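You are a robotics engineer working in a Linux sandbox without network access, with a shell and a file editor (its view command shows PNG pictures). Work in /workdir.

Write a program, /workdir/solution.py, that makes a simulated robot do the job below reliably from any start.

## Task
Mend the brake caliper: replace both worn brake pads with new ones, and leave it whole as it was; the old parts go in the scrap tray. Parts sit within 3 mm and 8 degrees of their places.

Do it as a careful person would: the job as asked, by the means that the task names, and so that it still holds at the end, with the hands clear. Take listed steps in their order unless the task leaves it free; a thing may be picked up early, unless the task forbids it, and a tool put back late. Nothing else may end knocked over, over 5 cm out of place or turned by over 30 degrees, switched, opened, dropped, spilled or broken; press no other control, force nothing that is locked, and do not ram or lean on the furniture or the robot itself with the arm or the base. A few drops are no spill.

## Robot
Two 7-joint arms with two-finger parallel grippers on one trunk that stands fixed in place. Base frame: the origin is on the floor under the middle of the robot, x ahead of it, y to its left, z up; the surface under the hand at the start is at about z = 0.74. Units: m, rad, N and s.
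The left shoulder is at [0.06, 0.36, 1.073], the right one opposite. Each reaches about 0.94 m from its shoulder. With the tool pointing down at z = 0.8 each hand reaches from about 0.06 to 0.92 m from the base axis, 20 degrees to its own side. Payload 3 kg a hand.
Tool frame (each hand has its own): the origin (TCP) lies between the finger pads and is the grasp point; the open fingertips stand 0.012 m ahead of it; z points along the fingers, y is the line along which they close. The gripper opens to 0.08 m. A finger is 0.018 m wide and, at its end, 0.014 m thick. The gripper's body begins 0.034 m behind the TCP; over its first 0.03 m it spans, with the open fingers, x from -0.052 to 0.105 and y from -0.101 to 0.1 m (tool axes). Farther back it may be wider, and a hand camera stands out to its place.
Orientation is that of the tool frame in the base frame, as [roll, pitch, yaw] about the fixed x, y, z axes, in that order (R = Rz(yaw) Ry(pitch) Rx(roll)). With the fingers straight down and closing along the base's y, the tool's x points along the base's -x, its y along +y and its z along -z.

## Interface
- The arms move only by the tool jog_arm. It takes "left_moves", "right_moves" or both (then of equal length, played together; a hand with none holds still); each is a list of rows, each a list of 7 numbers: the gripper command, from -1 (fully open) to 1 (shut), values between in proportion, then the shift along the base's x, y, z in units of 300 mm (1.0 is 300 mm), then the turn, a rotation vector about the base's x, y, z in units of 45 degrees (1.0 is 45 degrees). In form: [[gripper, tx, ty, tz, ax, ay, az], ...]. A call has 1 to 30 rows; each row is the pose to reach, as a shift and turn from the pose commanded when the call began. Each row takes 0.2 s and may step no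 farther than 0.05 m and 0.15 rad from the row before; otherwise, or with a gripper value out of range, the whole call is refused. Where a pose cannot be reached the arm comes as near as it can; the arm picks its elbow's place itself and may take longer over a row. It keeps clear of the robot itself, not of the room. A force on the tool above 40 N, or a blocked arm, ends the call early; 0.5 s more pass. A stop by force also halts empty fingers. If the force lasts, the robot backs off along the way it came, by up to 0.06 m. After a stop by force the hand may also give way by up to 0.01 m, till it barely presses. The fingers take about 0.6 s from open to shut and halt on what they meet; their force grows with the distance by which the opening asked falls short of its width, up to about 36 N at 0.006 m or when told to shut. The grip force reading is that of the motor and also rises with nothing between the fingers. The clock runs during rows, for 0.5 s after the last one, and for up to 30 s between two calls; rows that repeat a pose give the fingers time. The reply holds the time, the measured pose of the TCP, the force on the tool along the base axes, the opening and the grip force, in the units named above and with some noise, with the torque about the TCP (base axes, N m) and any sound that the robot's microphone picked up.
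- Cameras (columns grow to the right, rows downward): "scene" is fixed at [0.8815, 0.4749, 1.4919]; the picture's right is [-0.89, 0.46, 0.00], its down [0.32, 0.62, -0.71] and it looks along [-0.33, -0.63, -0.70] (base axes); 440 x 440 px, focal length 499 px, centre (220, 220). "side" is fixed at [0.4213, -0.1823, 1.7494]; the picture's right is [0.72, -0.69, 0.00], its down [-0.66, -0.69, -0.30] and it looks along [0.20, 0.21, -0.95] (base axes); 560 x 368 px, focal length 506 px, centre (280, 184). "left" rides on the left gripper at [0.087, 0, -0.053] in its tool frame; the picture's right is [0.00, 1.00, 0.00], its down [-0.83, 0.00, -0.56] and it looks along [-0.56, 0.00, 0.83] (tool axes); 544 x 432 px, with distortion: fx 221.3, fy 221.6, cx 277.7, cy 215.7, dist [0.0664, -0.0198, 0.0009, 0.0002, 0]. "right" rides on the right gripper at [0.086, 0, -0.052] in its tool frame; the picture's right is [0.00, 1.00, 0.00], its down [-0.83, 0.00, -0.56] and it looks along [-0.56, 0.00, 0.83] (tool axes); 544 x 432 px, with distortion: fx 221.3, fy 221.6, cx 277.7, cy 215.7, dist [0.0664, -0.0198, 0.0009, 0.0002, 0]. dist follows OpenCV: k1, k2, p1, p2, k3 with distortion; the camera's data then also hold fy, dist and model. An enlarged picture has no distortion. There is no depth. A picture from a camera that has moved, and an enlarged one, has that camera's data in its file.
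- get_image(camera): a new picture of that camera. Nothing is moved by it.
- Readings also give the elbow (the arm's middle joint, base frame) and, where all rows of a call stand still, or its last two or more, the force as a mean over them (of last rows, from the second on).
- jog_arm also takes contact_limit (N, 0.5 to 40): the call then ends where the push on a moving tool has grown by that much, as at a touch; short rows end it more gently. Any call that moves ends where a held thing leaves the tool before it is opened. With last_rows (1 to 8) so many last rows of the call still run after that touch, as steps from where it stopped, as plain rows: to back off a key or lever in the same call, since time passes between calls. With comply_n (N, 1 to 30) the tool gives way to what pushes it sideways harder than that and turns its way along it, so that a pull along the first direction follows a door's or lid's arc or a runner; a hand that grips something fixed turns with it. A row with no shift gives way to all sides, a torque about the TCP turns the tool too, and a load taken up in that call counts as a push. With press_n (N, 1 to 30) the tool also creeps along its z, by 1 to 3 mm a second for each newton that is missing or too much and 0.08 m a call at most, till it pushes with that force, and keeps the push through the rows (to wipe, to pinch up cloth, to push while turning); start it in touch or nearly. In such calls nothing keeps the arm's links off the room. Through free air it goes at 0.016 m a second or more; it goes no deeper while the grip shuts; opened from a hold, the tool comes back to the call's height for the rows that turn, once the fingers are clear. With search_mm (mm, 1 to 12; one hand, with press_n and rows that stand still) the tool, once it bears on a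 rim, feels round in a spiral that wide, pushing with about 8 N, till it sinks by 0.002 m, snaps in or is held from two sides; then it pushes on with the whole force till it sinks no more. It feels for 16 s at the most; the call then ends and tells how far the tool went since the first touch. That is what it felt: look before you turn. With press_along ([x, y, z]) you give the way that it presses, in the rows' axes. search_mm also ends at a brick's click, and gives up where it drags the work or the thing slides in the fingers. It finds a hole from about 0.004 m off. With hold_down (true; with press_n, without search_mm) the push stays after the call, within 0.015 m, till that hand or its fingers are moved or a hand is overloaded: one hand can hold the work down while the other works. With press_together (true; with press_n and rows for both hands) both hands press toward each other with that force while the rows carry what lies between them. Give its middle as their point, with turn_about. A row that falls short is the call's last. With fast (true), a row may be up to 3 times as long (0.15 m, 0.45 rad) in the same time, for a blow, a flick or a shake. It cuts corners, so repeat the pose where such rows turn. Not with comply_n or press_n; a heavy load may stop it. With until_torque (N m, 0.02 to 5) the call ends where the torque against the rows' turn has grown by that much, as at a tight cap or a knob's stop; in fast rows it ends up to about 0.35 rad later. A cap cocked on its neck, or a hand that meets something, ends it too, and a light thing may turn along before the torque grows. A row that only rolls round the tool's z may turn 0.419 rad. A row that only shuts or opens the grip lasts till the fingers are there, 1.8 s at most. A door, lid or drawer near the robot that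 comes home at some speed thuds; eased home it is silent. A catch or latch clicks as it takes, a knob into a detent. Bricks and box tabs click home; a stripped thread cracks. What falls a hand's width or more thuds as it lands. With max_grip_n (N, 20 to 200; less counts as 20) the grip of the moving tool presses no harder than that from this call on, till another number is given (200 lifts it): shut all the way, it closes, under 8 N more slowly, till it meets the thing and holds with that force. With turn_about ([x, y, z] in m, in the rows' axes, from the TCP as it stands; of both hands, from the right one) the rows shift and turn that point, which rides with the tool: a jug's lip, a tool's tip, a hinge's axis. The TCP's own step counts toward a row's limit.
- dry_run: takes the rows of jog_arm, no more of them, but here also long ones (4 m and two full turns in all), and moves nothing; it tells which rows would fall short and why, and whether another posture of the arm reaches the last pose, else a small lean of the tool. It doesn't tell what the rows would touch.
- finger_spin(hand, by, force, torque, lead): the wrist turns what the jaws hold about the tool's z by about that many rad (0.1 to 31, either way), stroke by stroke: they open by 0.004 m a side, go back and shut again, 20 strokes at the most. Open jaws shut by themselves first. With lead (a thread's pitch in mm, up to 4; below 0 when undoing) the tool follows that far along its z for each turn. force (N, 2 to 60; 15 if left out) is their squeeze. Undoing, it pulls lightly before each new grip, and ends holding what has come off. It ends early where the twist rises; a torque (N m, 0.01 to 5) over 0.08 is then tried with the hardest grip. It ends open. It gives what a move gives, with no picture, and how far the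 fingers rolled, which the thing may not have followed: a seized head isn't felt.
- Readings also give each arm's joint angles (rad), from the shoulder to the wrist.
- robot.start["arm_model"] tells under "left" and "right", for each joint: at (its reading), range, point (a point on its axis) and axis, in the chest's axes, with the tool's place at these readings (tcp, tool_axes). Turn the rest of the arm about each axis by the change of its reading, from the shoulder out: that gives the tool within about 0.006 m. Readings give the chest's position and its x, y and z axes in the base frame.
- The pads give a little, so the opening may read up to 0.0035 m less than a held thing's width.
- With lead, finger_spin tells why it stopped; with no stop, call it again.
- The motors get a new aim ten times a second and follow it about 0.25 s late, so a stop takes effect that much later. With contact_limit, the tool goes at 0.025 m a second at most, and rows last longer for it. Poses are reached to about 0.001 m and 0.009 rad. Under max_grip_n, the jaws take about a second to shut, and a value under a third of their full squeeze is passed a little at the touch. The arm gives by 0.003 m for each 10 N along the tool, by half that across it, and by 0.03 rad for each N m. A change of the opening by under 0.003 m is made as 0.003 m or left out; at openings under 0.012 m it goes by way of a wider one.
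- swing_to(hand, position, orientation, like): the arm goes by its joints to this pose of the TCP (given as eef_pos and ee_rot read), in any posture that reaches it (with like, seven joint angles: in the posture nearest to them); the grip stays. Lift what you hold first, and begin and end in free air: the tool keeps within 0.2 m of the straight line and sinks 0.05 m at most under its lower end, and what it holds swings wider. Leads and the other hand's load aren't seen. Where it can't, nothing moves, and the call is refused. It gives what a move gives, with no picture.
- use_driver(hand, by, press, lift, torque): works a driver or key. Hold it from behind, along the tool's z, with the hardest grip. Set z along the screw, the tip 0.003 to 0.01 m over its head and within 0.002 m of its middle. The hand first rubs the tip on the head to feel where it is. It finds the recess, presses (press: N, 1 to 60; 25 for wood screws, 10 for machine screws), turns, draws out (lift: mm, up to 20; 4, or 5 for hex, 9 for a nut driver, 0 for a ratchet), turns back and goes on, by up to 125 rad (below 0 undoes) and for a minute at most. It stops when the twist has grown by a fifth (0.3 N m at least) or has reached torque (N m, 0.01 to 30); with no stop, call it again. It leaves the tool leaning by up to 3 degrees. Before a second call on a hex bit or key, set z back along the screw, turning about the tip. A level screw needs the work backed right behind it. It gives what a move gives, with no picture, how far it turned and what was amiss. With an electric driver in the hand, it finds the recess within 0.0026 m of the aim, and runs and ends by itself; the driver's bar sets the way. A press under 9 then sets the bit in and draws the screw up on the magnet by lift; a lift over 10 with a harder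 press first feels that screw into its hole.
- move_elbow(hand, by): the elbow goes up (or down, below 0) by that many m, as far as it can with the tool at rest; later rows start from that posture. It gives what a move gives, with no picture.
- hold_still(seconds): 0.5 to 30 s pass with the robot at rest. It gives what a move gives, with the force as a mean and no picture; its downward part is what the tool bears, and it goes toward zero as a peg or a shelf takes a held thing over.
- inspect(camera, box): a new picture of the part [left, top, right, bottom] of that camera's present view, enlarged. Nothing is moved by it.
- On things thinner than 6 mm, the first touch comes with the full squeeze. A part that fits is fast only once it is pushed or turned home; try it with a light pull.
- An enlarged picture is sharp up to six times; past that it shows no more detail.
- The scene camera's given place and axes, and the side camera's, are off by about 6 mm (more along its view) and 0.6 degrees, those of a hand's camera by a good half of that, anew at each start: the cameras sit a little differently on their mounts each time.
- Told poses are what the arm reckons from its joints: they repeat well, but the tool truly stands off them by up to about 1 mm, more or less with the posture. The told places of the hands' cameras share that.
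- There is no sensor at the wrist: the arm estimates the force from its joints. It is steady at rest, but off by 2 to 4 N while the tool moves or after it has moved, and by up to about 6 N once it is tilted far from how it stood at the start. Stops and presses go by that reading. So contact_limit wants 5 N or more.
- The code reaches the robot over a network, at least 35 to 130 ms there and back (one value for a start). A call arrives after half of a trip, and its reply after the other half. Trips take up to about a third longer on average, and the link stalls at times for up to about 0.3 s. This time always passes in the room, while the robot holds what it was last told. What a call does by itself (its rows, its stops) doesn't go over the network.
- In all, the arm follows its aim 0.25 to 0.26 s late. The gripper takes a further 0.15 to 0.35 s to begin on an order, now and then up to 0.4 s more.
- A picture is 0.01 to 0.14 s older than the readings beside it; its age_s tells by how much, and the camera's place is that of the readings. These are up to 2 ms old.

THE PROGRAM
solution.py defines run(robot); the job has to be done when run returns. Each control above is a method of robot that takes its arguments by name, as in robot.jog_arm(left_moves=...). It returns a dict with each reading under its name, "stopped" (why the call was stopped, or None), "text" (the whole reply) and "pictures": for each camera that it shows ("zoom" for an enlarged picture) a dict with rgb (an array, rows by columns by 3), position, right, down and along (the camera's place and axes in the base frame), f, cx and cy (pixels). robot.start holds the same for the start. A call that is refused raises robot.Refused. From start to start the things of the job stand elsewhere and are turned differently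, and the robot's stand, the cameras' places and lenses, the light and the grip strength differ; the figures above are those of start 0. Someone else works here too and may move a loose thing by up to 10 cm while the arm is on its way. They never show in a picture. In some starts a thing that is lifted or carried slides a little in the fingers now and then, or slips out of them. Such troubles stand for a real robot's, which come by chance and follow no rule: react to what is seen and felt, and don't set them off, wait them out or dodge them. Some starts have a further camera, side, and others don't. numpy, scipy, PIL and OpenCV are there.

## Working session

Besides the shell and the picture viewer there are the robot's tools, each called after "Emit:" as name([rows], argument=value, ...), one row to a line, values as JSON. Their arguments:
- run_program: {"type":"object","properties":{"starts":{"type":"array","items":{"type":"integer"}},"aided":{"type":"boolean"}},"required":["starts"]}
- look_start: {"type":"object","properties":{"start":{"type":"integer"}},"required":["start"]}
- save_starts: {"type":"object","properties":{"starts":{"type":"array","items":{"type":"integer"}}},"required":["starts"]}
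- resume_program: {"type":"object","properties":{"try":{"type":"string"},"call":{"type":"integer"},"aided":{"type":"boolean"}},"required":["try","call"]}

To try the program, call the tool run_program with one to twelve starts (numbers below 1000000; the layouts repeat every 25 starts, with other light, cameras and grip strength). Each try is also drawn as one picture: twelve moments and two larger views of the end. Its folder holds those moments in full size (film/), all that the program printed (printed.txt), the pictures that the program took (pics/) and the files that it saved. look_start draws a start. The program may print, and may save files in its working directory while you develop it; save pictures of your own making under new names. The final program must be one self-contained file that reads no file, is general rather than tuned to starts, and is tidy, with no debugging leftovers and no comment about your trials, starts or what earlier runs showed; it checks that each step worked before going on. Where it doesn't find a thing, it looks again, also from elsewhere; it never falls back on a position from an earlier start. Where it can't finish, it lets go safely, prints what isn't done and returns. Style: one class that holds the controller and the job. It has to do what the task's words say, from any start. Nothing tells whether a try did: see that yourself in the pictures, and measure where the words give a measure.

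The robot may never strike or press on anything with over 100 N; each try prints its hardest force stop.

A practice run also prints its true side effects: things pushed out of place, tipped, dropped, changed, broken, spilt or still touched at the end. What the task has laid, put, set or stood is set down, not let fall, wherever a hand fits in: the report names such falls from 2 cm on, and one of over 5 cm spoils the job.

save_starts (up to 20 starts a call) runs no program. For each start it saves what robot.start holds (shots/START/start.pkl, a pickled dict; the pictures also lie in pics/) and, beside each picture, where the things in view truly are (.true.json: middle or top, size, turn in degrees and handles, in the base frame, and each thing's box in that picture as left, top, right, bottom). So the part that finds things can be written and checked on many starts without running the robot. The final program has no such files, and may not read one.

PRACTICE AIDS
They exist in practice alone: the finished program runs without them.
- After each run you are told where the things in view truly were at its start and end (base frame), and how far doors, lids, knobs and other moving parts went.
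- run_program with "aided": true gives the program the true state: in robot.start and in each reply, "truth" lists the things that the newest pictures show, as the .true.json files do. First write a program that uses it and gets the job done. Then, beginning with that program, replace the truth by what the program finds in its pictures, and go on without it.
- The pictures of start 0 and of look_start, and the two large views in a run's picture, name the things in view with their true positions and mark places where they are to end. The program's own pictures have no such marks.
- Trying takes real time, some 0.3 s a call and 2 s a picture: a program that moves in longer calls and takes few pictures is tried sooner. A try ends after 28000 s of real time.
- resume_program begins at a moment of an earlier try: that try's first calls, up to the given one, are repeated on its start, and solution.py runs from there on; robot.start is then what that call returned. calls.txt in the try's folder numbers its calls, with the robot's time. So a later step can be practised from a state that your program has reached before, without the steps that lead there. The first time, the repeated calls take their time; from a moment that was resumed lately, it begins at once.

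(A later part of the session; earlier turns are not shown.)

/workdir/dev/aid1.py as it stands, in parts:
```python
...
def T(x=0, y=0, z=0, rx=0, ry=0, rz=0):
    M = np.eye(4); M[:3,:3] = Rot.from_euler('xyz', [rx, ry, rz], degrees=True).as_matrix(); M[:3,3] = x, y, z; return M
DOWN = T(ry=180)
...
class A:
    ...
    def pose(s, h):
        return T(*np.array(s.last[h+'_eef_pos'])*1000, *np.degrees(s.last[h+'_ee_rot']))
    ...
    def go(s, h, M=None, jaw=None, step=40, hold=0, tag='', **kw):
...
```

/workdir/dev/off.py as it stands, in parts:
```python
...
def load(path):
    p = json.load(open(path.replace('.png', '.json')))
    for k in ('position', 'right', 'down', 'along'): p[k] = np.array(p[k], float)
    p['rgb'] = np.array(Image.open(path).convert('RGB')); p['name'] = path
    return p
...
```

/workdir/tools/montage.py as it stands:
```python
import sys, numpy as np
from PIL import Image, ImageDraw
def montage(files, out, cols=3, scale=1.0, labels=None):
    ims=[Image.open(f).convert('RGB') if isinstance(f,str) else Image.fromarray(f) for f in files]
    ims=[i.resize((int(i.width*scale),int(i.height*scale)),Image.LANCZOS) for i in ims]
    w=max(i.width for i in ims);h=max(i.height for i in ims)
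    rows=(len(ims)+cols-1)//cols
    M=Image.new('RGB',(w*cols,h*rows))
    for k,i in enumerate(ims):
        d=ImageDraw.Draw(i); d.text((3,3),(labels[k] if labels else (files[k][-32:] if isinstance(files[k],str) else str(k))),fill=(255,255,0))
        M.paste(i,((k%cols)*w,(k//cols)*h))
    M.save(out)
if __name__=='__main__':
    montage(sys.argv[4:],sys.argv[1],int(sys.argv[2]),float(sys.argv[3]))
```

```bash
cd /workdir; sed -n '/caliper 13/,/old seated 35/p' runs/016_start11/log.txt | cut -c1-230
```

```text
LOOK caliper 13
    l t 32.3 [605.4   89.8  870.    -0.03   0.     0.09] err [-0.4  0.2  0. ] F [-0.4, 1.7, 0.1] w 0.0801 g 0.1 
    l t 33.4 [605.1   89.7  872.6   -0.03   0.     0.09] err [-0.1  0.3  0.4] F [-0.3, 2.6, -0.4] w 0.0801 g 0.0 
LOOK cover seated 14
    l t 34.6 [605.7   89.6  842.    -0.03  -0.     0.03] err [-0.7  0.4  0. ] F [1.0, 3.1, 1.3] w 0.0801 g 0.1 
   settle l t 35.4 [604.6   90.3  842.    -0.03   0.     0.09] err [-0.3  0.1  0. ] F [1.1, 2.6, 1.0] w 0.0801 g 0.0 
    l t 36.6 [604.2   89.4  827.4   -0.03   0.     0.09] err [0.1 1.  0.6] F [0.1, 3.4, 2.1] w 0.0801 g 0.1 
   grip l t 38.2 [604.9   90.5  827.7   -0.03   0.     0.09] err [-0.6 -0.1  0.3] F [2.5, 4.9, 1.9] w 0.0616 g 31.5 
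    l t 39.4 [604.9   90.5  827.7   -0.03   0.     0.09] err [-0.6 -0.1  0.3] F [2.4, 4.9, 1.9] w 0.0616 g 30.9 
LOOK cover gripped 15
   lift l t 41.0 [604.3   89.8  858.9   -0.03   0.     0.09] err [0.  0.6 9.1] F [1.8, 2.7, -0.2] w 0.0306 g 0.0 ['heard: pop', 'stopped in row 6 (left hand): the held thing left the tool; the commanded pose is now the measured on
LOOK cover lifted 16
      T dust cover (0.605, 0.09, 0.829) -90.0 0
    l t 41.7 [604.    90.2  870.2   -0.09  -0.11   0.09] err [ 0.3 -0.4 -0.2] F [0.9, 2.6, 1.3] w 0.0 g 23.6 ['stopped in row 1 (left hand): the held thing left the tool; the commanded pose is now the measured one']
    l t 43.4 [444.9  200.7  870.1   -0.21  -0.29   0.09] err [ 0.1 -0.7 -0.1] F [0.7, 1.4, -0.1] w 0.0 g 24.2 
    l t 44.7 [444.7  199.5  769.6    0.03   0.     0.09] err [0.3 0.5 0.4] F [0.8, 1.5, 1.7] w 0.0 g 24.1 
LOOK cover carried 17
   down l t 46.6 [445.2  199.9  754.     0.03  -0.11   0.09] err [-0.2  0.1  0. ] F [1.0, 0.8, 2.3] w 0.0 g 24.1 
    l t 48.9 [445.3  200.   754.     0.03  -0.11   0.09] err [-0.3  0.   0. ] F [0.8, 0.8, 2.3] w 0.0796 g 0.0 
    l t 50.3 [444.8  200.5  808.5    0.03  -0.11   0.09] err [ 0.2 -0.5  0.5] F [0.5, 2.5, -1.6] w 0.0796 g 0.1 
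LOOK cover parked 18
    l t 51.8 [444.6  199.8  870.1   -0.09  -0.11   0.09] err [ 0.4  0.2 -0.1] F [-0.8, 2.2, -0.4] w 0.0796 g 0.0 
    l t 53.8 [570.6   90.5  869.7   -0.09  -0.11   0.21] err [-0.1 -0.5  0.3] F [-0.1, 2.8, 0.5] w 0.0174 g 0.0 
    l t 55.0 [570.6   90.5  869.8   -0.09  -0.17   0.21] err [-0.1 -0.5  0.2] F [0.0, 2.8, 0.5] w 0.0174 g 0.1 
LOOK pin seated 19
    l t 56.0 [570.4   89.5  845.8   -0.09  -0.29   0.21] err [ 0.1  0.5 -6.8] F [-5.6, 4.5, 18.7] w 0.0174 g 0.0 ['heard: snap']
   settle l t 56.7 [570.5   89.5  845.7    0.09  -0.23  -0.09] err [  0.1   1.  -13.5] F [-10.1, 5.6, 34.0] w 0.0174 g 0.1 
    l t 57.7 [572.4   89.7  846.    -0.02  -0.29   0.03] err [ -1.8   0.8 -27.8] F [0.8, 2.2, 5.4] w 0.0174 g 0.1 ['stops so far: 1, the hardest at 49 N', 'stopped in row 2 (left hand): the force on the tool passed its limit at 49
   grip l t 58.8 [571.9   89.2  846.     0.02  -0.4   -0.03] err [0.5 0.5 0. ] F [1.8, 0.9, 5.4] w 0.0 g 22.5 ['stops so far: 1, the hardest at 49 N']
    l t 59.9 [571.9   89.2  846.     0.02  -0.4   -0.03] err [0.5 0.5 0. ] F [1.6, 0.9, 5.5] w 0.0 g 22.1 ['stops so far: 1, the hardest at 49 N']
LOOK pin gripped 20
   pull l t 62.6 [511.7   89.3  845.     0.02  -0.4   -0.03] err [0.7 0.4 1. ] F [0.9, 2.9, 1.6] w 0.0 g 22.3 ['stops so far: 1, the hardest at 49 N']
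LOOK pin out 21
   lift l t 64.7 [511.1   89.7  885.3   -0.02  -0.29   0.03] err [1.3 0.  0.7] F [-0.4, 1.5, 2.5] w 0.0 g 22.3 ['stops so far: 1, the hardest at 49 N']
LOOK pin lifted 22
    l t 66.0 [414.2   80.2  868.3   -0.02  -0.52   0.09] err [ 0.8 -0.2  1.7] F [1.3, 2.8, 2.1] w 0.0 g 22.3 ['stops so far: 1, the hardest at 49 N']
    l t 67.5 [413.9   80.3  762.9    0.21  -0.11  -0.03] err [ 1.1 -0.3  1.6] F [-1.0, 3.1, 1.7] w 0.0 g 21.9 ['stops so far: 1, the hardest at 49 N']
LOOK pin carried 23
   down l t 69.5 [414.2   79.8  752.2    0.21  -0.11  -0.03] err [ 0.8  0.2 -3.7] F [0.2, 3.4, 2.3] w 0.0 g 22.6 ['stops so far: 1, the hardest at 49 N', "stopped in row 6 (left hand): the force on the tool changed by as much as w
    l t 71.3 [414.2   79.8  752.2    0.21  -0.11  -0.03] err [0. 0. 0.] F [-0.3, 2.4, 1.3] w 0.0251 g 0.2 ['stops so far: 1, the hardest at 49 N']
    l t 72.6 [413.9   80.4  806.6    0.21  -0.11  -0.03] err [ 0.3 -0.6  0.6] F [0.6, 2.0, 0.7] w 0.0251 g 0.1 ['stops so far: 1, the hardest at 49 N']
LOOK pin parked 24
    l t 74.1 [413.9   79.5  869.6    0.09  -0.11  -0.03] err [0.3 0.3 0.4] F [0.0, 2.5, 0.9] w 0.0251 g 0.1 ['stops so far: 1, the hardest at 49 N']
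    l t 75.7 [605.3   90.7  870.    -0.09   0.52  -0.09] err [-0.3 -0.7  0. ] F [-1.1, 1.5, 1.1] w 0.0662 g 0.0 ['stops so far: 1, the hardest at 49 N']
    l t 76.8 [605.1   90.6  871.    -0.21   0.17  -0.09] err [-0.1 -0.6  0. ] F [-0.7, 1.8, 0.2] w 0.0662 g 0.1 ['stops so far: 1, the hardest at 49 N']
LOOK spring seated 25
    l t 77.8 [605.    89.8  839.6   -0.21   0.17  -0.09] err [0.  0.2 0.4] F [1.0, 2.3, 0.1] w 0.0662 g 0.0 ['stops so far: 1, the hardest at 49 N']
   settle l t 78.6 [604.9   89.8  841.     0.21  -0.11  -0.09] err [ 0.1  0.4 -0.6] F [1.3, 2.2, -0.2] w 0.0662 g 0.0 ['stops so far: 1, the hardest at 49 N']
    l t 79.7 [605.2   90.2  826.5    0.21  -0.11  -0.09] err [-0.2 -0.  -0.1] F [-0.6, 3.1, 0.5] w 0.0662 g 0.0 ['stops so far: 1, the hardest at 49 N']
   grip l t 81.4 [605.    90.4  826.4    0.21  -0.11  -0.09] err [ 0.  -0.2  0. ] F [-0.4, 3.0, 0.4] w 0.0616 g 30.9 ['stops so far: 1, the hardest at 49 N']
    l t 82.5 [605.    90.4  826.4    0.21  -0.11  -0.09] err [ 0.  -0.2  0. ] F [-0.4, 3.0, 0.5] w 0.0616 g 31.5 ['stops so far: 1, the hardest at 49 N']
LOOK spring gripped 26
   lift l t 84.6 [604.8   90.6  866.4    0.21  -0.11  -0.09] err [ 0.2 -0.4  0. ] F [0.2, 2.6, -0.8] w 0.0616 g 31.2 ['heard: pop', 'stops so far: 1, the hardest at 49 N']
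LOOK spring lifted 27
      T pad pin (0.599, 0.09, 0.819) -90.0 90
      T dust cover (0.605, 0.09, 0.868) -90.0 0
    l t 86.2 [464.9   10.4  869.9   -0.09   0.    -0.03] err [ 0.1 -0.4  0.1] F [2.5, 1.0, -0.3] w 0.0616 g 31.0 ['stops so far: 1, the hardest at 49 N']
    l t 87.7 [465.1    9.5  768.    -0.21   0.    -0.03] err [-0.1  0.5  0. ] F [0.8, 3.0, 1.7] w 0.062 g 0.0 ['stops so far: 1, the hardest at 49 N']
LOOK spring carried 28
      T dust cover (0.465, 0.009, 0.758) -90.0 0
   down l t 88.9 [465.    10.   767.9   -0.21   0.    -0.03] err [  0.    0.  -15.9] F [0.6, 3.3, 1.5] w 0.0614 g 30.1 ['stops so far: 1, the hardest at 49 N', "stopped in row 2 (left hand): the force on the tool changed by as muc
    l t 90.8 [465.    10.   767.9   -0.21   0.    -0.03] err [0. 0. 0.] F [0.6, 3.4, 1.6] w 0.0664 g 0.1 ['stops so far: 1, the hardest at 49 N']
    l t 92.2 [464.8   10.   822.9   -0.21   0.    -0.03] err [0.2 0.  0. ] F [1.1, 1.5, 0.0] w 0.0664 g 0.0 ['stops so far: 1, the hardest at 49 N']
LOOK spring parked 29
      T pad spring (0.605, 0.09, 0.816) -90.0 0
      T dust cover (0.465, 0.01, 0.758) -90.0 0
      T worn brake pad (0.596, 0.09, 0.8) -90.0 0
      T worn brake pad (0.614, 0.09, 0.8) 90.0 0
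    l t 93.2 [464.5   10.1  883.    -0.21   0.    -0.03] err [ 0.5 -0.1 -0.1] F [0.4, 2.7, 0.9] w 0.0664 g 0.1 ['stops so far: 1, the hardest at 49 N']
    l t 95.8 [ 479.3   360.4  1009.8    -0.44   -0.     -0.09] err [ 0.7 -0.4  0.2] F [0.2, 2.8, 1.2] w 0.0664 g 0.0 ['stops so far: 1, the hardest at 49 N']
    r t 98.9 [594.9   90.1  880.5   -0.32   0.17  -0.03] err [ 0.35 -0.1  -0.5 ] F [-1.2, -1.0, -1.4] w 0.0304 g 0.1 ['stops so far: 1, the hardest at 49 N']
    r t 100.0 [594.8   89.4  870.7   -0.09   0.11   0.02] err [ 0.45  0.6  -0.2 ] F [-2.5, 0.4, 0.0] w 0.0304 g 0.2 ['stops so far: 1, the hardest at 49 N']
LOOK old seated 30
    r t 101.1 [595.5   89.7  839.2   -0.09   0.23   0.02] err [-0.25  0.3   0.3 ] F [0.8, -0.8, -0.4] w 0.0304 g 0.1 ['stops so far: 1, the hardest at 49 N']
   settle r t 101.8 [594.6   90.3  839.3    0.26  -0.17   0.03] err [ 0.4 -0.   0.5] F [-0.2, -1.0, 0.3] w 0.0304 g 0.0 ['stops so far: 1, the hardest at 49 N']
    r t 103.2 [595.6   90.8  835.2    0.21  -0.17   0.03] err [-0.6 -0.5 -9.4] F [1.3, 0.6, -0.1] w 0.0306 g 0.7 ['stops so far: 1, the hardest at 49 N', "stopped in row 3 (right hand): the force on the tool changed by as much as 
   grip r t 104.5 [595.1   90.3  835.2    0.21  -0.17   0.03] err [0.5 0.5 0. ] F [-0.4, 0.4, -0.9] w 0.0196 g 18.3 ['stops so far: 1, the hardest at 49 N']
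    r t 105.6 [595.1   90.3  835.2    0.21  -0.17   0.03] err [0.5 0.5 0. ] F [-0.5, 0.6, -1.0] w 0.0196 g 18.0 ['stops so far: 1, the hardest at 49 N']
   lift r t 106.7 [595.3   90.3  857.    -0.09  -0.11  -0.03] err [ 0.3  0.5 43.2] F [-0.7, 0.4, -0.5] w 0.0136 g 0.1 ['stops so far: 1, the hardest at 49 N', 'stopped in row 4 (right hand): the held thing left the tool; the comma
LOOK old lifted 31
      T pad spring (0.606, 0.091, 0.816) -90.0 0
    r t 107.7 [595.    90.7  889.6   -0.09  -0.11  -0.03] err [ 0.3 -0.4  0.4] F [-0.2, -0.8, -1.5] w 0.0 g 0.1 ['stops so far: 1, the hardest at 49 N']
    r t 109.6 [ 594.5  -175.    889.8     0.09   -0.11    0.09] err [0.5 0.  0.2] F [-1.6, -1.4, -0.4] w 0.0 g 0.0 ['stops so far: 1, the hardest at 49 N']
LOOK tray 32
    r t 111.1 [ 596.8  -209.3   873.      0.21  -25.1    -0.21] err [ 0.59 -0.7  -0.51] F [-0.6, 0.8, -0.2] w 0.0 g 0.1 ['stops so far: 1, the hardest at 49 N']
    r t 112.4 [ 597.6  -210.    804.4     0.03  -25.04   -0.15] err [-0.21  0.    0.09] F [-1.3, -1.1, 0.0] w 0.0 g 0.1 ['stops so far: 1, the hardest at 49 N']
   touch r t 114.0 [ 597.8  -209.8   790.8     0.03  -25.04   -0.15] err [-0.41 -0.2  -0.31] F [0.3, -0.3, 0.5] w 0.0 g 0.0 ['stops so far: 1, the hardest at 49 N']
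   arc r t 114.9 [ 592.8  -209.4   789.1    -0.03  -22.12    0.21] err [ 0.45 -0.6   0.23] F [-0.4, 0.1, -1.6] w 0.0 g 0.1 ['stops so far: 1, the hardest at 49 N']
   arc r t 115.9 [ 589.3  -210.1   786.9     0.03  -19.08    0.21] err [ 0.01  0.1  -0.08] F [-0.3, -0.7, -0.2] w 0.0 g 0.1 ['stops so far: 1, the hardest at 49 N']
   arc r t 117.0 [ 581.7  -209.8   780.8    -0.09  -12.09    0.21] err [ 0.47 -0.2   0.03] F [0.9, -0.8, 0.2] w 0.0 g 0.1 ['stops so far: 1, the hardest at 49 N']
   arc r t 118.1 [ 576.3  -209.7   773.5     0.21   -6.19    0.26] err [-0.12 -0.3   0.19] F [-0.3, 0.2, 0.8] w 0.0 g 0.0 ['stops so far: 1, the hardest at 49 N']
   arc r t 119.3 [ 570.9  -209.9   765.4     0.03   -0.11    0.21] err [ 0.61 -0.1   0.21] F [0.6, -1.2, -1.4] w 0.0 g 0.1 ['stops so far: 1, the hardest at 49 N']
   arc r t 120.2 [ 569.   -209.5   759.6     0.03   -0.23    0.32] err [ 0.12 -0.5  -0.07] F [-0.8, 0.3, -1.6] w 0.0 g 0.1 ['stops so far: 1, the hardest at 49 N']
LOOK laid 33
    r t 122.4 [ 569.1  -209.7   759.4     0.03   -0.23    0.32] err [ 0.02 -0.3   0.13] F [-0.4, 0.0, -1.4] w 0.0341 g 0.0 ['stops so far: 1, the hardest at 49 N']
    r t 124.0 [ 568.6  -209.9   859.2     0.03   -0.23    0.32] err [ 0.52 -0.1   0.33] F [-1.8, -0.5, -2.4] w 0.0341 g 0.0 ['stops so far: 1, the hardest at 49 N']
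LOOK in tray 34
    r t 125.0 [ 568.6  -210.1   879.6     0.03   -0.23    0.21] err [0.52 0.1  0.4 ] F [-0.6, 0.7, -0.8] w 0.0341 g 0.0 ['stops so far: 1, the hardest at 49 N']
    r t 127.9 [615.3   89.4  880.8    0.03  -0.23   0.21] err [-0.55  0.6  -0.8 ] F [-1.9, 0.2, -1.1] w 0.0299 g 0.0 ['stops so far: 1, the hardest at 49 N']
    r t 129.1 [614.6   89.8  870.8    0.03  -0.23   0.21] err [ 0.15  0.2  -0.3 ] F [-0.3, 1.2, 0.1] w 0.0299 g 0.1 ['stops so far: 1, the hardest at 49 N']
LOOK old seated 35
```

```bash
cd /workdir; sed -n '/in tray 39/,/rack above 42/p' runs/016_start25/log.txt | cut -c1-700; python3 - <<'E'
import pickle, numpy as np, glob
np.set_printoptions(precision=1, suppress=True)
nm={'cover':'dust cover','pin':'pad pin','spring':'pad spring','old':'worn brake pad','tray':'worn brake pad','new':'new brake pad'}
for f in sorted(glob.glob('runs/01[56]*/data.pkl')):
    D=pickle.load(open(f,'rb')); out=[]
    for d in D:
        t=d['tag'].split()
        if t[-1] in('gripped','lifted','carried','out','tray','above','picked','before') and t[0] in nm and d['w']>5:
            c=[x for x in d['truth'] if x['name']==nm[t[0]]]
            if not c: continue
            x=min(c,key=lambda x:np.linalg.norm(np.array(x['centre'])*1000-d['tool'][:3,3]))
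            e=np.linalg.inv(d['tool'])@np.r_[np.array(x['centre'])*1000,1]
            out.append('%s:%.0f,%.0f,%d'%(t[0][:2]+t[-1][:1],e[0],e[2],x['tilt']))
    print(f[5:16],' '.join(out))
E
```

```text
LOOK in tray 39
      T worn brake pad (0.64, -0.29, 0.746) 90.0 90
    r t 158.6 [ 618.1  -289.7   919.7     0.32   -0.11    0.21] err [ 1.02 -0.3  -0.17] F [0.0, -0.1, 0.0] w 0.0338 g 0.1 ['the left forearm leant on something, up to 17 N', 'hardest press of base, trunk or arm so far: 46 N', 'stops so far: 2']
    r t 160.2 [ 479.3  -359.7  1010.4     0.38   -0.29    0.21] err [ 0.7 -0.3 -0.4] F [-0.4, 0.8, -0.4] w 0.0338 g 0.1 ['the left forearm leant on something, up to 18 N', 'hardest press of base, trunk or arm so far: 46 N', 'stops so far: 2']
    l t 161.5 [580.1  180.9  948.3    0.32   0.11  -0.49] err [ 47.9 -39.9 -68.3] F [1.5, 0.1, 1.5] w 0.03 g 0.1 ['the left forearm leant on something, up to 39 N', 'hardest press of base, trunk or arm so far: 46 N', 'stops so far: 3', 'stopped in row 4 (left hand): the arm was blocked (forearm on something outside); the commanded pose is now the measured one']
    l t 163.4 [582.   181.9  946.5    0.32   0.    -0.38] err [ 46.  -40.9 -91.5] F [1.2, 0.1, 1.9] w 0.03 g 0.0 ['the left forearm leant on something, up to 46 N', 'hardest press of base, trunk or arm so far: 46 N', 'stops so far: 4', 'stopped in row 2 (left hand): the arm was blocked (forearm on something outside); the commanded pose is now the measured one']
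LOOK rack 40
    l t 164.6 [586.7  177.7  939.4    0.38   0.    -8.97] err [ 41.91 -36.7  -77.92] F [0.0, -0.3, 1.2] w 0.03 g 0.1 ['the left forearm leant on something, up to 17 N', 'hardest press of base, trunk or arm so far: 46 N', 'stops so far: 5', 'stopped in row 3 (left hand): the arm was blocked (forearm on something outside); the commanded pose is now the measured one']
LOOK rack side 41
    l t 166.8 [588.9  176.1  940.     0.84  -0.4  -12.98] err [ 39.71 -35.1  -88.52] F [1.1, -1.2, 0.5] w 0.03 g 0.0 ['the left forearm leant on something, up to 55 N', 'hardest press of base, trunk or arm so far: 54 N', 'stops so far: 6', 'stopped in row 2 (left hand): the arm was blocked (forearm on something outside); the commanded pose is now the measured one']
LOOK rack above 42
015_start1/ cog:-0,-1,0 col:0,-1,0 coc:-1,-1,0 pig:-28,10,90 pio:-27,10,90 pil:-27,10,90 pic:-27,9,91 spg:-1,9,0 spl:-0,9,0 spc:-1,10,0 oll:-0,26,0 trt:-0,25,0 oll:1,25,0 trt:1,25,0 neg:5,26,3 nel:6,26,3 nea:6,26,0 neg:2,27,3 nel:2,26,3 nea:2,26,0 spp:-1,10,0 spb:-0,10,0 pip:-29,7,86 pib:-28,7,90 cop:-1,-0,0 cob:-0,-0,0
015_start3/ cog:-1,-0,0 col:-1,-0,0 coc:-1,-0,0 pig:-28,5,90 pio:-28,5,90 pil:-27,6,90 pic:-27,5,90 spg:-0,9,0 spl:-0,10,0 spc:-0,10,1 oll:0,25,0 trt:-1,25,0 oll:0,25,0 trt:1,25,0 neg:2,25,3 nel:3,25,3 nea:2,25,0 neg:-2,25,3 nel:-2,25,3 nea:-2,24,0 spp:0,9,0 spb:1,10,0 pip:-28,7,86 pib:-28,7,90 cop:0,-0,0 cob:-0,-1,0
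016_start10 cog:-0,0,0 col:0,-0,0 coc:-1,1,0 pig:-28,8,91 pio:-28,7,94 pil:-28,7,94 pic:-28,7,94 spg:0,8,0 spl:0,8,0 spc:-0,9,0 oll:-1,24,0 trt:-1,25,0 oll:1,25,0 trt:1,25,0 neg:2,25,3 nel:2,25,3 nea:2,25,0
016_start11 cog:-0,-0,0 col:-1,30,0 oll:-1,57,0 oll:-1,57,0 neg:2,26,3 nel:2,25,3 nea:2,25,0
016_start2/ cog:-0,-1,0 col:-0,-1,0 coc:-0,-0,0 pig:-29,6,90 pio:-29,5,90 pil:-29,6,90 pic:-29,6,90 spg:0,10,0 spl:0,9,0 spc:0,10,1 oll:-0,26,0 trt:-1,26,0 oll:1,26,0 trt:1,26,0 neg:5,27,3 nel:4,26,3 nea:4,27,0 neg:2,26,3 nel:2,26,3 nea:1,26,1 spp:1,11,0 spb:0,10,0 pip:-29,6,87 pib:-29,6,91 cop:0,0,0 cob:0,-0,0
016_start25 cog:-0,0,0 col:-0,0,0 coc:-0,0,1 pig:-28,8,91 pio:-28,7,94 pil:-28,7,94 pic:-28,7,94 spg:0,11,0 spl:0,10,0 spc:0,10,0 oll:-1,25,0 trt:-1,25,0 oll:0,29,0 trt:1,30,0
016_start4/ cog:-0,0,0 col:-0,0,0 coc:-0,-0,0 pig:-28,8,91 pio:-27,7,94 pil:-27,7,94 pic:-27,7,94 spg:-0,9,0 spl:0,10,0 spc:0,10,0 oll:-1,26,0 trt:-1,25,0 oll:0,25,0 trt:0,25,0 neg:2,26,3 nel:3,25,3 nea:2,26,0 neg:-1,24,3 nel:-2,24,3 nea:-2,25,1 spp:0,10,0 spb:0,10,0 pip:-29,7,87 pib:-29,7,90 cop:1,-1,0 cob:1,-1,0
016_start5/ cog:0,-0,0 col:0,-0,0 coc:0,1,0 pig:-29,9,90 pio:-28,9,91 pil:-29,9,91 pic:-28,10,91 spg:0,9,0 spl:-0,9,0 spc:0,10,0 oll:-1,25,0 trt:-1,24,0 oll:1,25,0 trt:1,25,0 neg:2,25,3 nel:2,24,3 nea:2,25,0 neg:-2,25,3 nel:-2,24,3 nea:-3,25,1 spp:0,8,0 spb:-1,8,0 pip:-29,7,85 pib:-29,7,89 cop:0,-0,0 cob:0,-0,0
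016_start6/ cog:-0,0,0 col:-0,0,0 coc:-0,0,0 pig:-28,8,91 pio:-28,7,93 pil:-28,7,93 pic:-28,8,93 spg:-0,9,0 spl:-1,9,0 spc:0,10,0 oll:-2,25,0 trt:-1,25,0 oll:-0,26,0 trt:0,26,0 neg:2,25,3 nel:1,25,3 nea:2,25,0 neg:-2,26,3 nel:-2,26,3 nea:-1,25,0 spp:0,9,0 spb:0,10,0 pip:-28,7,86 pib:-28,7,90 cop:0,0,0 cob:1,-0,0
016_start7/ cog:-0,-0,0 col:-0,-0,0 coc:-0,-0,0 pig:-29,8,92 pio:-28,8,94 pil:-29,8,94 pic:-29,7,94 spg:0,9,0 spl:-0,10,0 spc:0,10,0 oll:-0,26,0 trt:-1,26,0 oll:1,25,0 trt:1,25,0 neg:2,25,3 nel:2,24,3 nea:2,25,0 neg:-2,25,3 nel:-2,25,3 nea:-2,24,0 spp:-1,9,0 spb:-1,9,0 pip:-30,7,86 pib:-30,6,90 cop:0,-1,0 cob:0,-2,0
016_start8/ cog:0,-1,0 col:0,-1,0 coc:0,-1,0 pig:-29,9,90 pio:-28,9,90 pil:-29,12,84 pic:-29,13,84 spg:0,9,0 spl:-0,9,0 spc:0,9,0 oll:3,26,0 trt:3,25,8 oll:8,51,0 neg:1,25,3 nel:2,25,3 nea:1,25,1
016_start9/ cog:-0,-1,0 col:-1,-1,0 coc:-0,-1,0 pig:-29,9,90 pio:-29,9,90 pil:-29,9,90 pic:-28,9,91 spg:0,9,0 spl:1,9,0 spc:0,9,0 oll:-0,24,0 trt:-0,24,0 oll:1,25,0 trt:0,25,0 neg:2,26,3 nel:2,25,3 nea:2,26,0 neg:-1,25,3 nel:-1,25,3 nea:-2,25,0 spp:-0,9,0 spb:0,9,0 pip:-30,7,86 pib:-29,7,89 cop:1,-0,0 cob:0,-0,0
```

View /workdir/runs/016_start25/film.png

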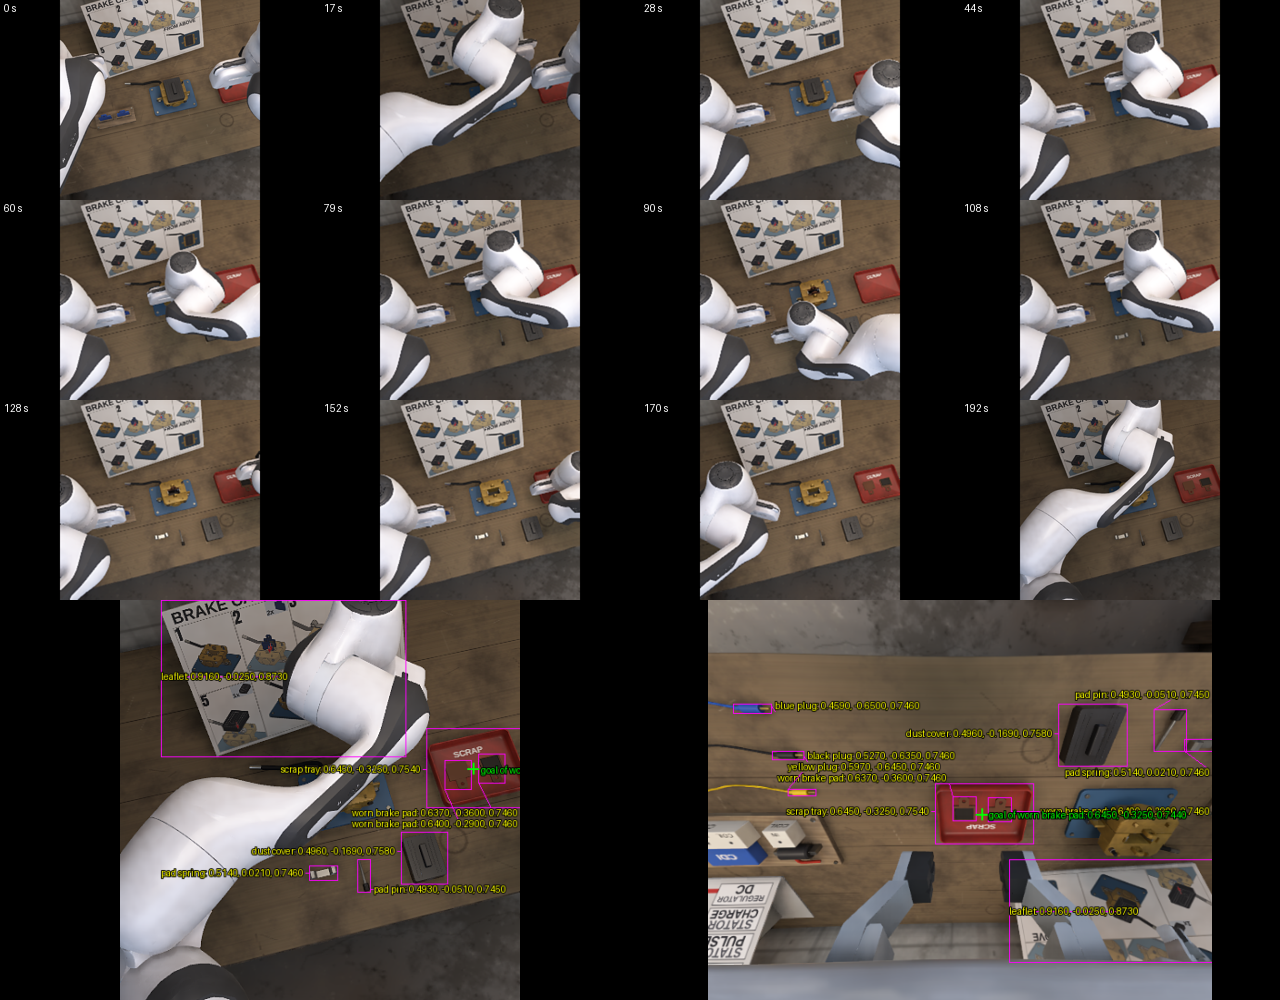

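```bash
cd /workdir; sed -n '1,/high 7/p' runs/016_start25/log.txt | cut -c1-420; ls runs/016_start25 runs/016_start25/pics | head -30; head -30 runs/016_start25/calls.txt | cut -c1-250; python3 - <<'E'
import json,glob
for f in sorted(glob.glob('runs/01[56]*/pics/000_*.json')):
    if 'scene' in f or 'side' in f:
        if 'true' in f: continue
        j=json.load(open(f)); print(f,j['position'],j['along'])
E
```

```text
C [655. -60. 810.]
lean {'left': 0, 'right': 0}
    l t 2.1 [504.8   39.5  939.6    0.09   0.    -0.03] err [0.2 0.5 0.4] F [1.2, -0.2, 0.5] w 0.08 g 0.0 
LOOK high 0
      T new brake pad (0.629, 0.209, 0.776) -90.0 3
      T new brake pad (0.629, 0.141, 0.776) -90.0 3
      T dust cover (0.655, -0.06, 0.828) -90.0 0
      T scrap tray (0.645, -0.325, 0.754) -90.0 0
      T leaflet (0.916, -0.025, 0.873) -83.0 0
    l t 3.9 [504.9   39.5  939.8   -0.02   0.    -0.03] err [0.1 0.5 0.2] F [1.1, 0.8, 1.0] w 0.072 g 0.0 
LOOK fingers 1
    l t 6.0 [504.9   39.5  939.8   -0.02   0.    -0.03] err [0.1 0.5 0.2] F [1.2, 0.8, 0.9] w 0.045 g 0.0 
LOOK fingers 2
    l t 7.9 [504.9   39.5  939.8   -0.02   0.    -0.03] err [0.1 0.5 0.2] F [1.3, 0.8, 0.9] w 0.0181 g 0.1 
LOOK fingers 3
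    l t 9.4 [504.9   39.5  939.8   -0.02   0.    -0.03] err [0.1 0.5 0.2] F [1.2, 0.7, 0.9] w 0.0794 g 0.0 
    l t 11.0 [614.9   10.9  889.5   -0.02   0.11  -0.09] err [ 0.1 -0.9  0.5] F [0.8, 0.8, 2.3] w 0.0794 g 0.0 
LOOK caliper 4
    l t 12.5 [615.   -89.9  889.6    0.09   0.11  -0.09] err [ 0.  -0.1  0.4] F [-0.1, -0.3, 2.1] w 0.0794 g 0.1 
LOOK caliper 5
    l t 13.8 [655.5  -59.5  879.8   -0.02   0.    -0.03] err [-0.5 -0.5  0.2] F [-0.2, 1.2, 2.0] w 0.0794 g 0.0 
LOOK caliper 6
    l t 15.6 [654.9  -60.   940.2   -0.02   0.    -0.03] err [ 0.1  0.  -0.2] F [1.4, 0.2, 1.6] w 0.0794 g 0.0 
    l t 16.6 [ 655.2   -60.   1000.2    -0.02   -0.11   -0.03] err [-0.2  0.  -0.2] F [1.4, -0.5, 0.8] w 0.0794 g 0.1 
    l t 19.1 [ 536.7   218.5  1005.3     0.49   -0.52   -0.61] err [-56.7 141.5   4.7] F [-0.3, 0.3, 0.8] w 0.0794 g 0.1 ['the left forearm leant on something, up to 70 N', 'hardest press of base, trunk or arm so far: 32 N', 'stops so far: 1', 'stopped in row 10 (left hand): the arm was blocked (forearm on something outside); the commanded pose is now the measured one']
    r t 20.6 [ 505.   -159.    940.     -0.02    0.11   -0.03] err [ 0. -1.  0.] F [-0.1, 0.2, 0.1] w 0.08 g 0.1 ['the left forearm leant on something, up to 20 N', 'hardest press of base, trunk or arm so far: 32 N', 'stops so far: 1']
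LOOK high 7
runs/016_start25:
calls.txt
data.pkl
film
film.png
log.txt
pics
printed.txt
solution.py

runs/016_start25/pics:
000_left.json
000_left.png
000_right.json
000_right.png
000_scene.json
000_scene.png
000_side.json
000_side.png
004_left.json
004_left.png
006_left.json
006_left.png
007_zoom.json
007_zoom.png
010_left.json
010_left.png
011_zoom.json
011_zoom.png
013_left.json
1 0.1 s dry_run
2 0.1 s dry_run
3 2.1 s jog_arm
4 2.2 s get_image
5 3.9 s jog_arm
6 4.0 s get_image
7 4.1 s inspect
8 6.0 s jog_arm
9 6.1 s get_image
10 6.2 s inspect
11 7.9 s jog_arm
12 8.0 s get_image
13 8.1 s inspect
14 9.4 s jog_arm
15 11.0 s jog_arm
16 11.1 s get_image
17 11.1 s inspect
18 12.5 s jog_arm
19 12.6 s get_image
20 12.6 s inspect
21 13.8 s jog_arm
22 13.9 s get_image
23 13.9 s inspect
24 15.6 s jog_arm
25 16.6 s jog_arm
26 19.1 s jog_arm
27 20.6 s jog_arm
28 20.7 s get_image
29 22.2 s jog_arm
30 22.5 s get_image
runs/015_start1/pics/000_scene.json [0.3736, -0.9767, 1.5645] [0.2763, 0.7698, -0.5754]
runs/015_start1/pics/000_side.json [0.475, -0.2304, 1.7099] [0.2458, 0.276, -0.9292]
runs/015_start3/pics/000_scene.json [0.5578, -0.5929, 1.6113] [0.1251, 0.5424, -0.8307]
runs/015_start3/pics/000_side.json [0.0324, -0.6804, 1.1898] [0.6109, 0.7131, -0.344]
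runs/016_start10/pics/000_scene.json [0.8928, 0.4189, 1.5857] [-0.3699, -0.4466, -0.8147]
runs/016_start10/pics/000_side.json [0.3041, 0.0775, 1.7437] [0.2888, 0.0002, -0.9574]
runs/016_start11/pics/000_scene.json [0.8767, 0.4274, 1.6192] [-0.3511, -0.4105, -0.8416]
runs/016_start11/pics/000_side.json [0.3083, 0.059, 1.7385] [0.2742, 0.0933, -0.9571]
runs/016_start2/pics/000_scene.json [0.4585, 0.1952, 1.7408] [0.3343, -0.1965, -0.9217]
runs/016_start2/pics/000_side.json [0.8521, -0.2881, 1.7407] [-0.1331, 0.3194, -0.9382]
runs/016_start25/pics/000_scene.json [0.3297, 0.0717, 1.712] [0.3175, -0.0786, -0.945]
runs/016_start25/pics/000_side.json [0.8525, -0.2291, 1.7259] [-0.2608, 0.2264, -0.9385]
runs/016_start4/pics/000_scene.json [0.1302, -0.584, 1.4844] [0.4556, 0.5873, -0.6689]
runs/016_start4/pics/000_side.json [0.292, -0.0535, 1.7447] [0.2836, 0.0036, -0.959]
runs/016_start5/pics/000_scene.json [-0.097, -1.2016, 1.7371] [0.4446, 0.7278, -0.5222]
runs/016_start5/pics/000_side.json [0.3264, 0.125, 1.7232] [0.3271, -0.1166, -0.9378]
runs/016_start6/pics/000_scene.json [0.5476, 0.1883, 1.7482] [-0.0191, -0.1979, -0.98]
runs/016_start6/pics/000_side.json [0.1482, -0.7121, 1.2415] [0.4607, 0.7717, -0.4385]
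runs/016_start7/pics/000_scene.json [0.4066, 0.1543, 1.7683] [0.2417, -0.0271, -0.97]
runs/016_start7/pics/000_side.json [0.9018, 0.2105, 2.1061] [-0.2123, -0.1038, -0.9717]
runs/016_start8/pics/000_scene.json [0.4988, 0.5586, 1.5462] [0.2784, -0.5403, -0.7941]
runs/016_start8/pics/000_side.json [0.3955, -0.1069, 1.7161] [0.3589, 0.2669, -0.8944]
runs/016_start9/pics/000_scene.json [0.4995, 0.4954, 1.5685] [0.2442, -0.5179, -0.8199]
runs/016_start9/pics/000_side.json [0.4121, -0.1314, 1.7385] [0.2889, 0.2081, -0.9345]
```

```bash
cd /workdir; python3 tools/montage.py pics/m.png 3 1.0 runs/016_start25/pics/000_{scene,side,left}.png runs/015_start1/pics/000_scene.png runs/015_start3/pics/000_side.png runs/016_start5/pics/000_scene.png runs/016_start4/pics/000_scene.png runs/016_start6/pics/000_side.png runs/016_start7/pics/000_side.png; ls runs/016_start25/film; grep -l "leant" runs/01[56]*/log.txt; python3 - <<'E'
import pickle
for s in range(12):
    r=pickle.load(open(f'/workdir/shots/{s}/start.pkl','rb')); print(s, r['left_eef_pos'], r['left_elbow'], r['right_eef_pos'], r['right_elbow'], r['chest position'])
E
```

```text
00_0s.png
01_17s.png
02_28s.png
03_44s.png
04_60s.png
05_79s.png
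06_90s.png
07_108s.png
08_128s.png
09_152s.png
10_170s.png
11_192s.png
runs/016_start25/log.txt
0 [0.5159, 0.1956, 1.0609] [0.0832, 0.346, 1.398] [0.5295, -0.3204, 1.0898] [0.063, -0.3531, 1.3999] [0.0001, -0.0002, 1.0732]
1 [0.6383, 0.2313, 1.0402] [0.1898, 0.3358, 1.3721] [0.4842, -0.1829, 1.1062] [0.0441, -0.351, 1.3989] [0.0002, 0.0001, 1.073]
2 [0.6031, 0.3419, 1.0496] [0.145, 0.3569, 1.3879] [0.5573, -0.2647, 1.1208] [0.09, -0.35, 1.3982] [-0.0001, -0.0, 1.0731]
3 [0.5952, 0.2212, 1.0323] [0.1571, 0.336, 1.384] [0.5081, -0.2837, 1.0745] [0.0511, -0.354, 1.3989] [0.0, -0.0001, 1.0732]
4 [0.6016, 0.1648, 1.0775] [0.1621, 0.3261, 1.3811] [0.5394, -0.3318, 1.1239] [0.0649, -0.3561, 1.3999] [-0.0001, 0.0001, 1.0731]
5 [0.6215, 0.3178, 1.1117] [0.1481, 0.353, 1.387] [0.4813, -0.2432, 1.1091] [0.0221, -0.3531, 1.397] [0.0, -0.0, 1.073]
6 [0.5088, 0.2416, 1.0486] [0.0678, 0.3501, 1.399] [0.485, -0.2159, 1.0209] [0.0641, -0.3478, 1.3991] [-0.0001, 0.0001, 1.0731]
7 [0.4436, 0.3304, 1.0258] [-0.0018, 0.352, 1.3929] [0.6074, -0.1259, 1.0909] [0.1741, -0.3148, 1.376] [-0.0, 0.0001, 1.0731]
8 [0.5206, 0.3223, 1.0294] [0.0761, 0.3542, 1.3992] [0.6355, -0.2109, 1.0801] [0.181, -0.332, 1.375] [-0.0001, -0.0, 1.0733]
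9 [0.4723, 0.2281, 1.0706] [0.028, 0.353, 1.398] [0.4621, -0.2338, 1.0742] [0.016, -0.3581, 1.3971] [0.0002, -0.0, 1.073]
10 [0.4949, 0.3256, 1.0484] [0.0421, 0.3531, 1.399] [0.6012, -0.1495, 1.0937] [0.1621, -0.3231, 1.3811] [-0.0001, 0.0001, 1.073]
11 [0.5791, 0.35, 1.1144] [0.1061, 0.3587, 1.3961] [0.6182, -0.0756, 1.1188] [0.194, -0.2968, 1.3639] [0.0001, 0.0001, 1.073]
```

View /workdir/pics/m.png

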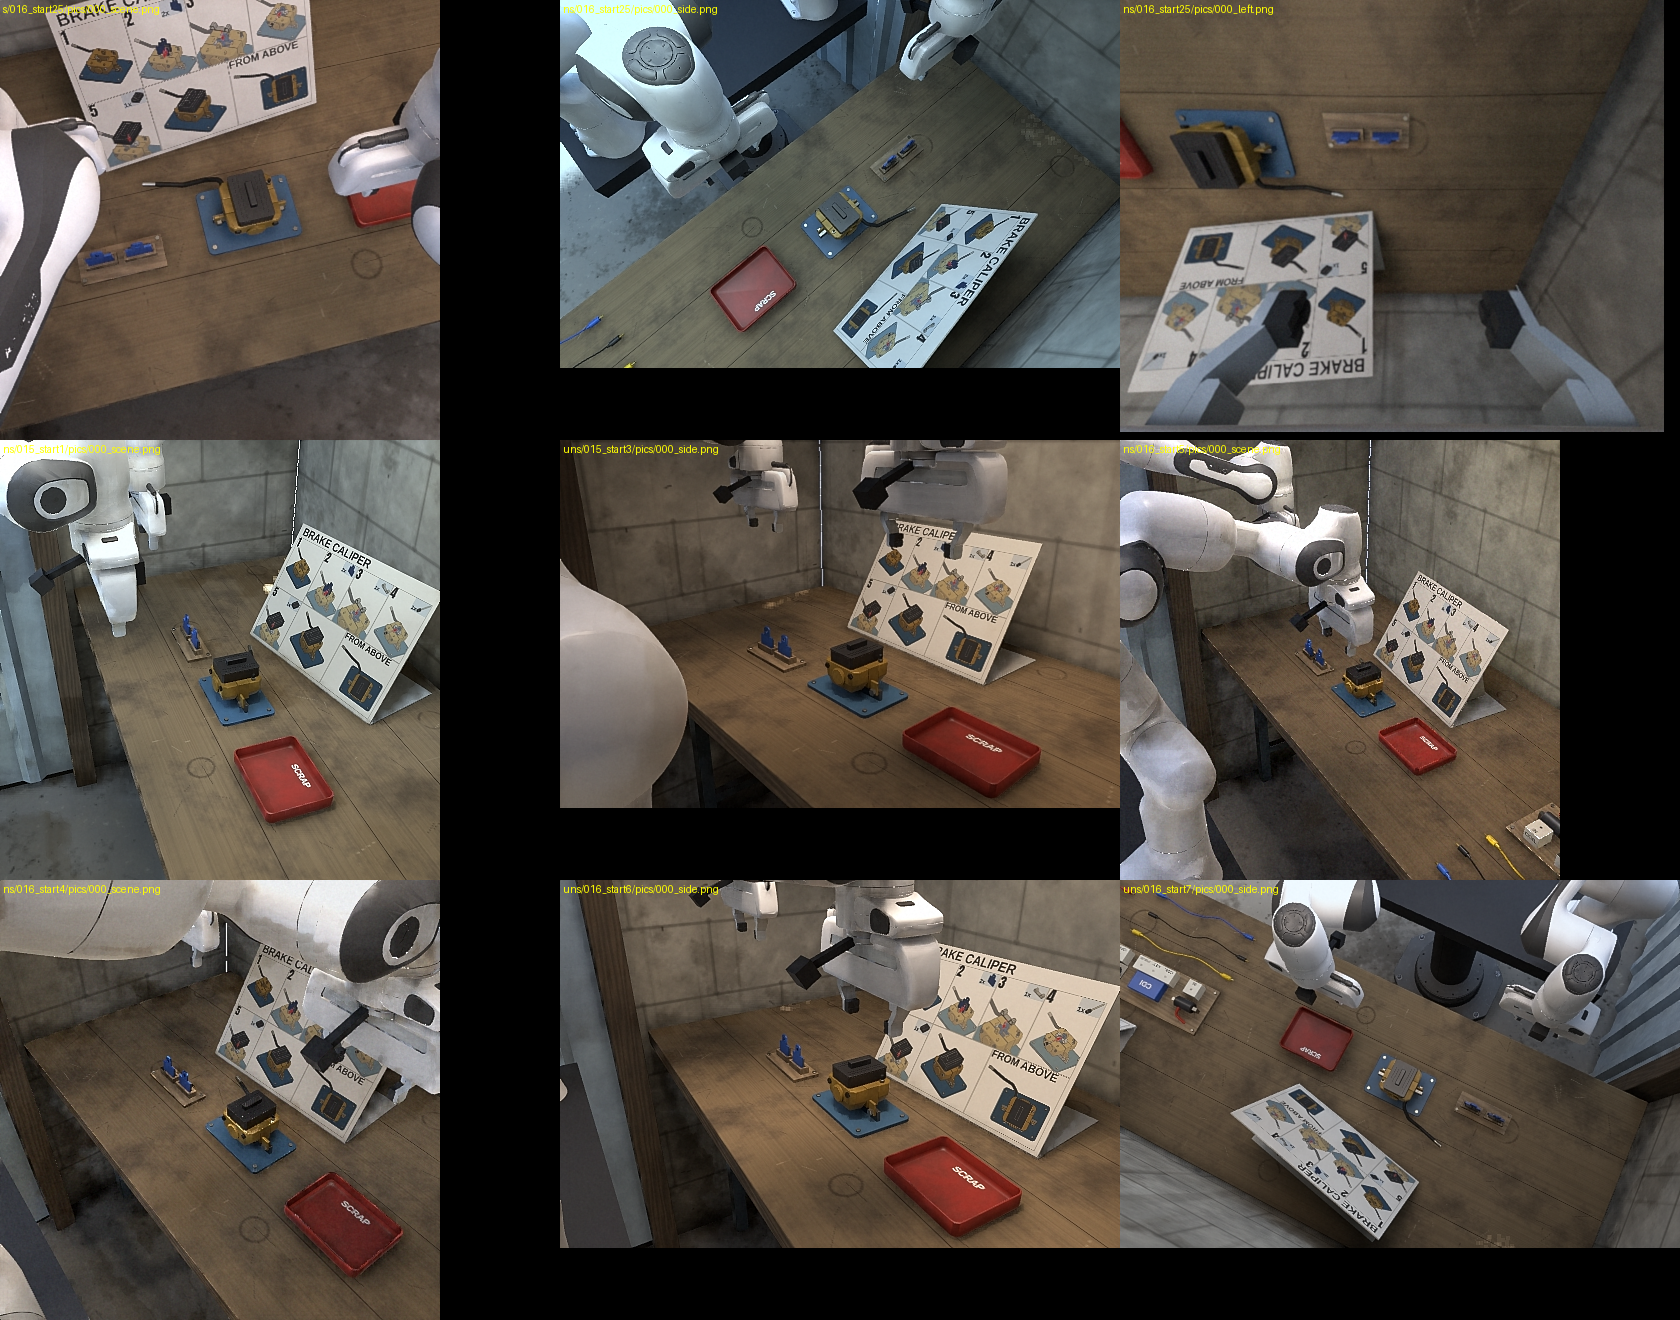

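```bash
cd /workdir; python3 - <<'E'
import sys; sys.path[:0]=['/workdir/dev','/workdir/tools']
from off import *
p=load('runs/016_start25/pics/000_left.png')
def ray(p,u,v):
    x=cv2.undistortPoints(np.array([[[u,v]]],float),np.array([[p['f'],0,p['cx']],[0,p.get('fy',p['f']),p['cy']],[0,0,1]]),np.array(p.get('dist',[0]*5),float))[0,0]
    return p['right']*x[0]+p['down']*x[1]+p['along']
for u,v in ((396,285),(450,160),(515,10)):
    d=ray(p,u,v); print(p['position']+d*(0.74-p['position'][2])/d[2])
p=load('runs/016_start7/pics/000_side.png')
for u,v in ((527,222),(500,205),(470,320)):
    d=ray(p,u,v); print(p['position']+d*(0.74-p['position'][2])/d[2])
E
cat > solution.py <<'E'
import sys
sys.path.insert(0, '/workdir/dev')
from aid1 import *
def run(robot):
    s = A(robot); h = 'left'
    K = T(655,-60,810)
    def e(t=''): print(t, np.round(s.pose(h)[:3,3]), s.last['left_elbow'], s.last['left_joint angles'], s.last['stopped'] or '')
    e()
    for d in ((-150,100,130),(-40,70,80),(-40,-30,80),(0,0,70),(0,0,190),(-40,100,190),(-80,200,190)):
        s.go(h, K@T(*d)@DOWN); e()
    s.last = robot.move_elbow(hand=h, by=0.1); e('up'); print(s.last['text'][-300:])
    s.go(h, T(480,360,1010)@DOWN); e()
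E
```

```text
[1.0572 0.5656 0.74  ]
[0.6875 0.5587 0.74  ]
[0.4751 0.5536 0.74  ]
[0.4028 0.7175 0.74  ]
[0.3906 0.6349 0.74  ]
[0.7135 0.6707 0.74  ]
```

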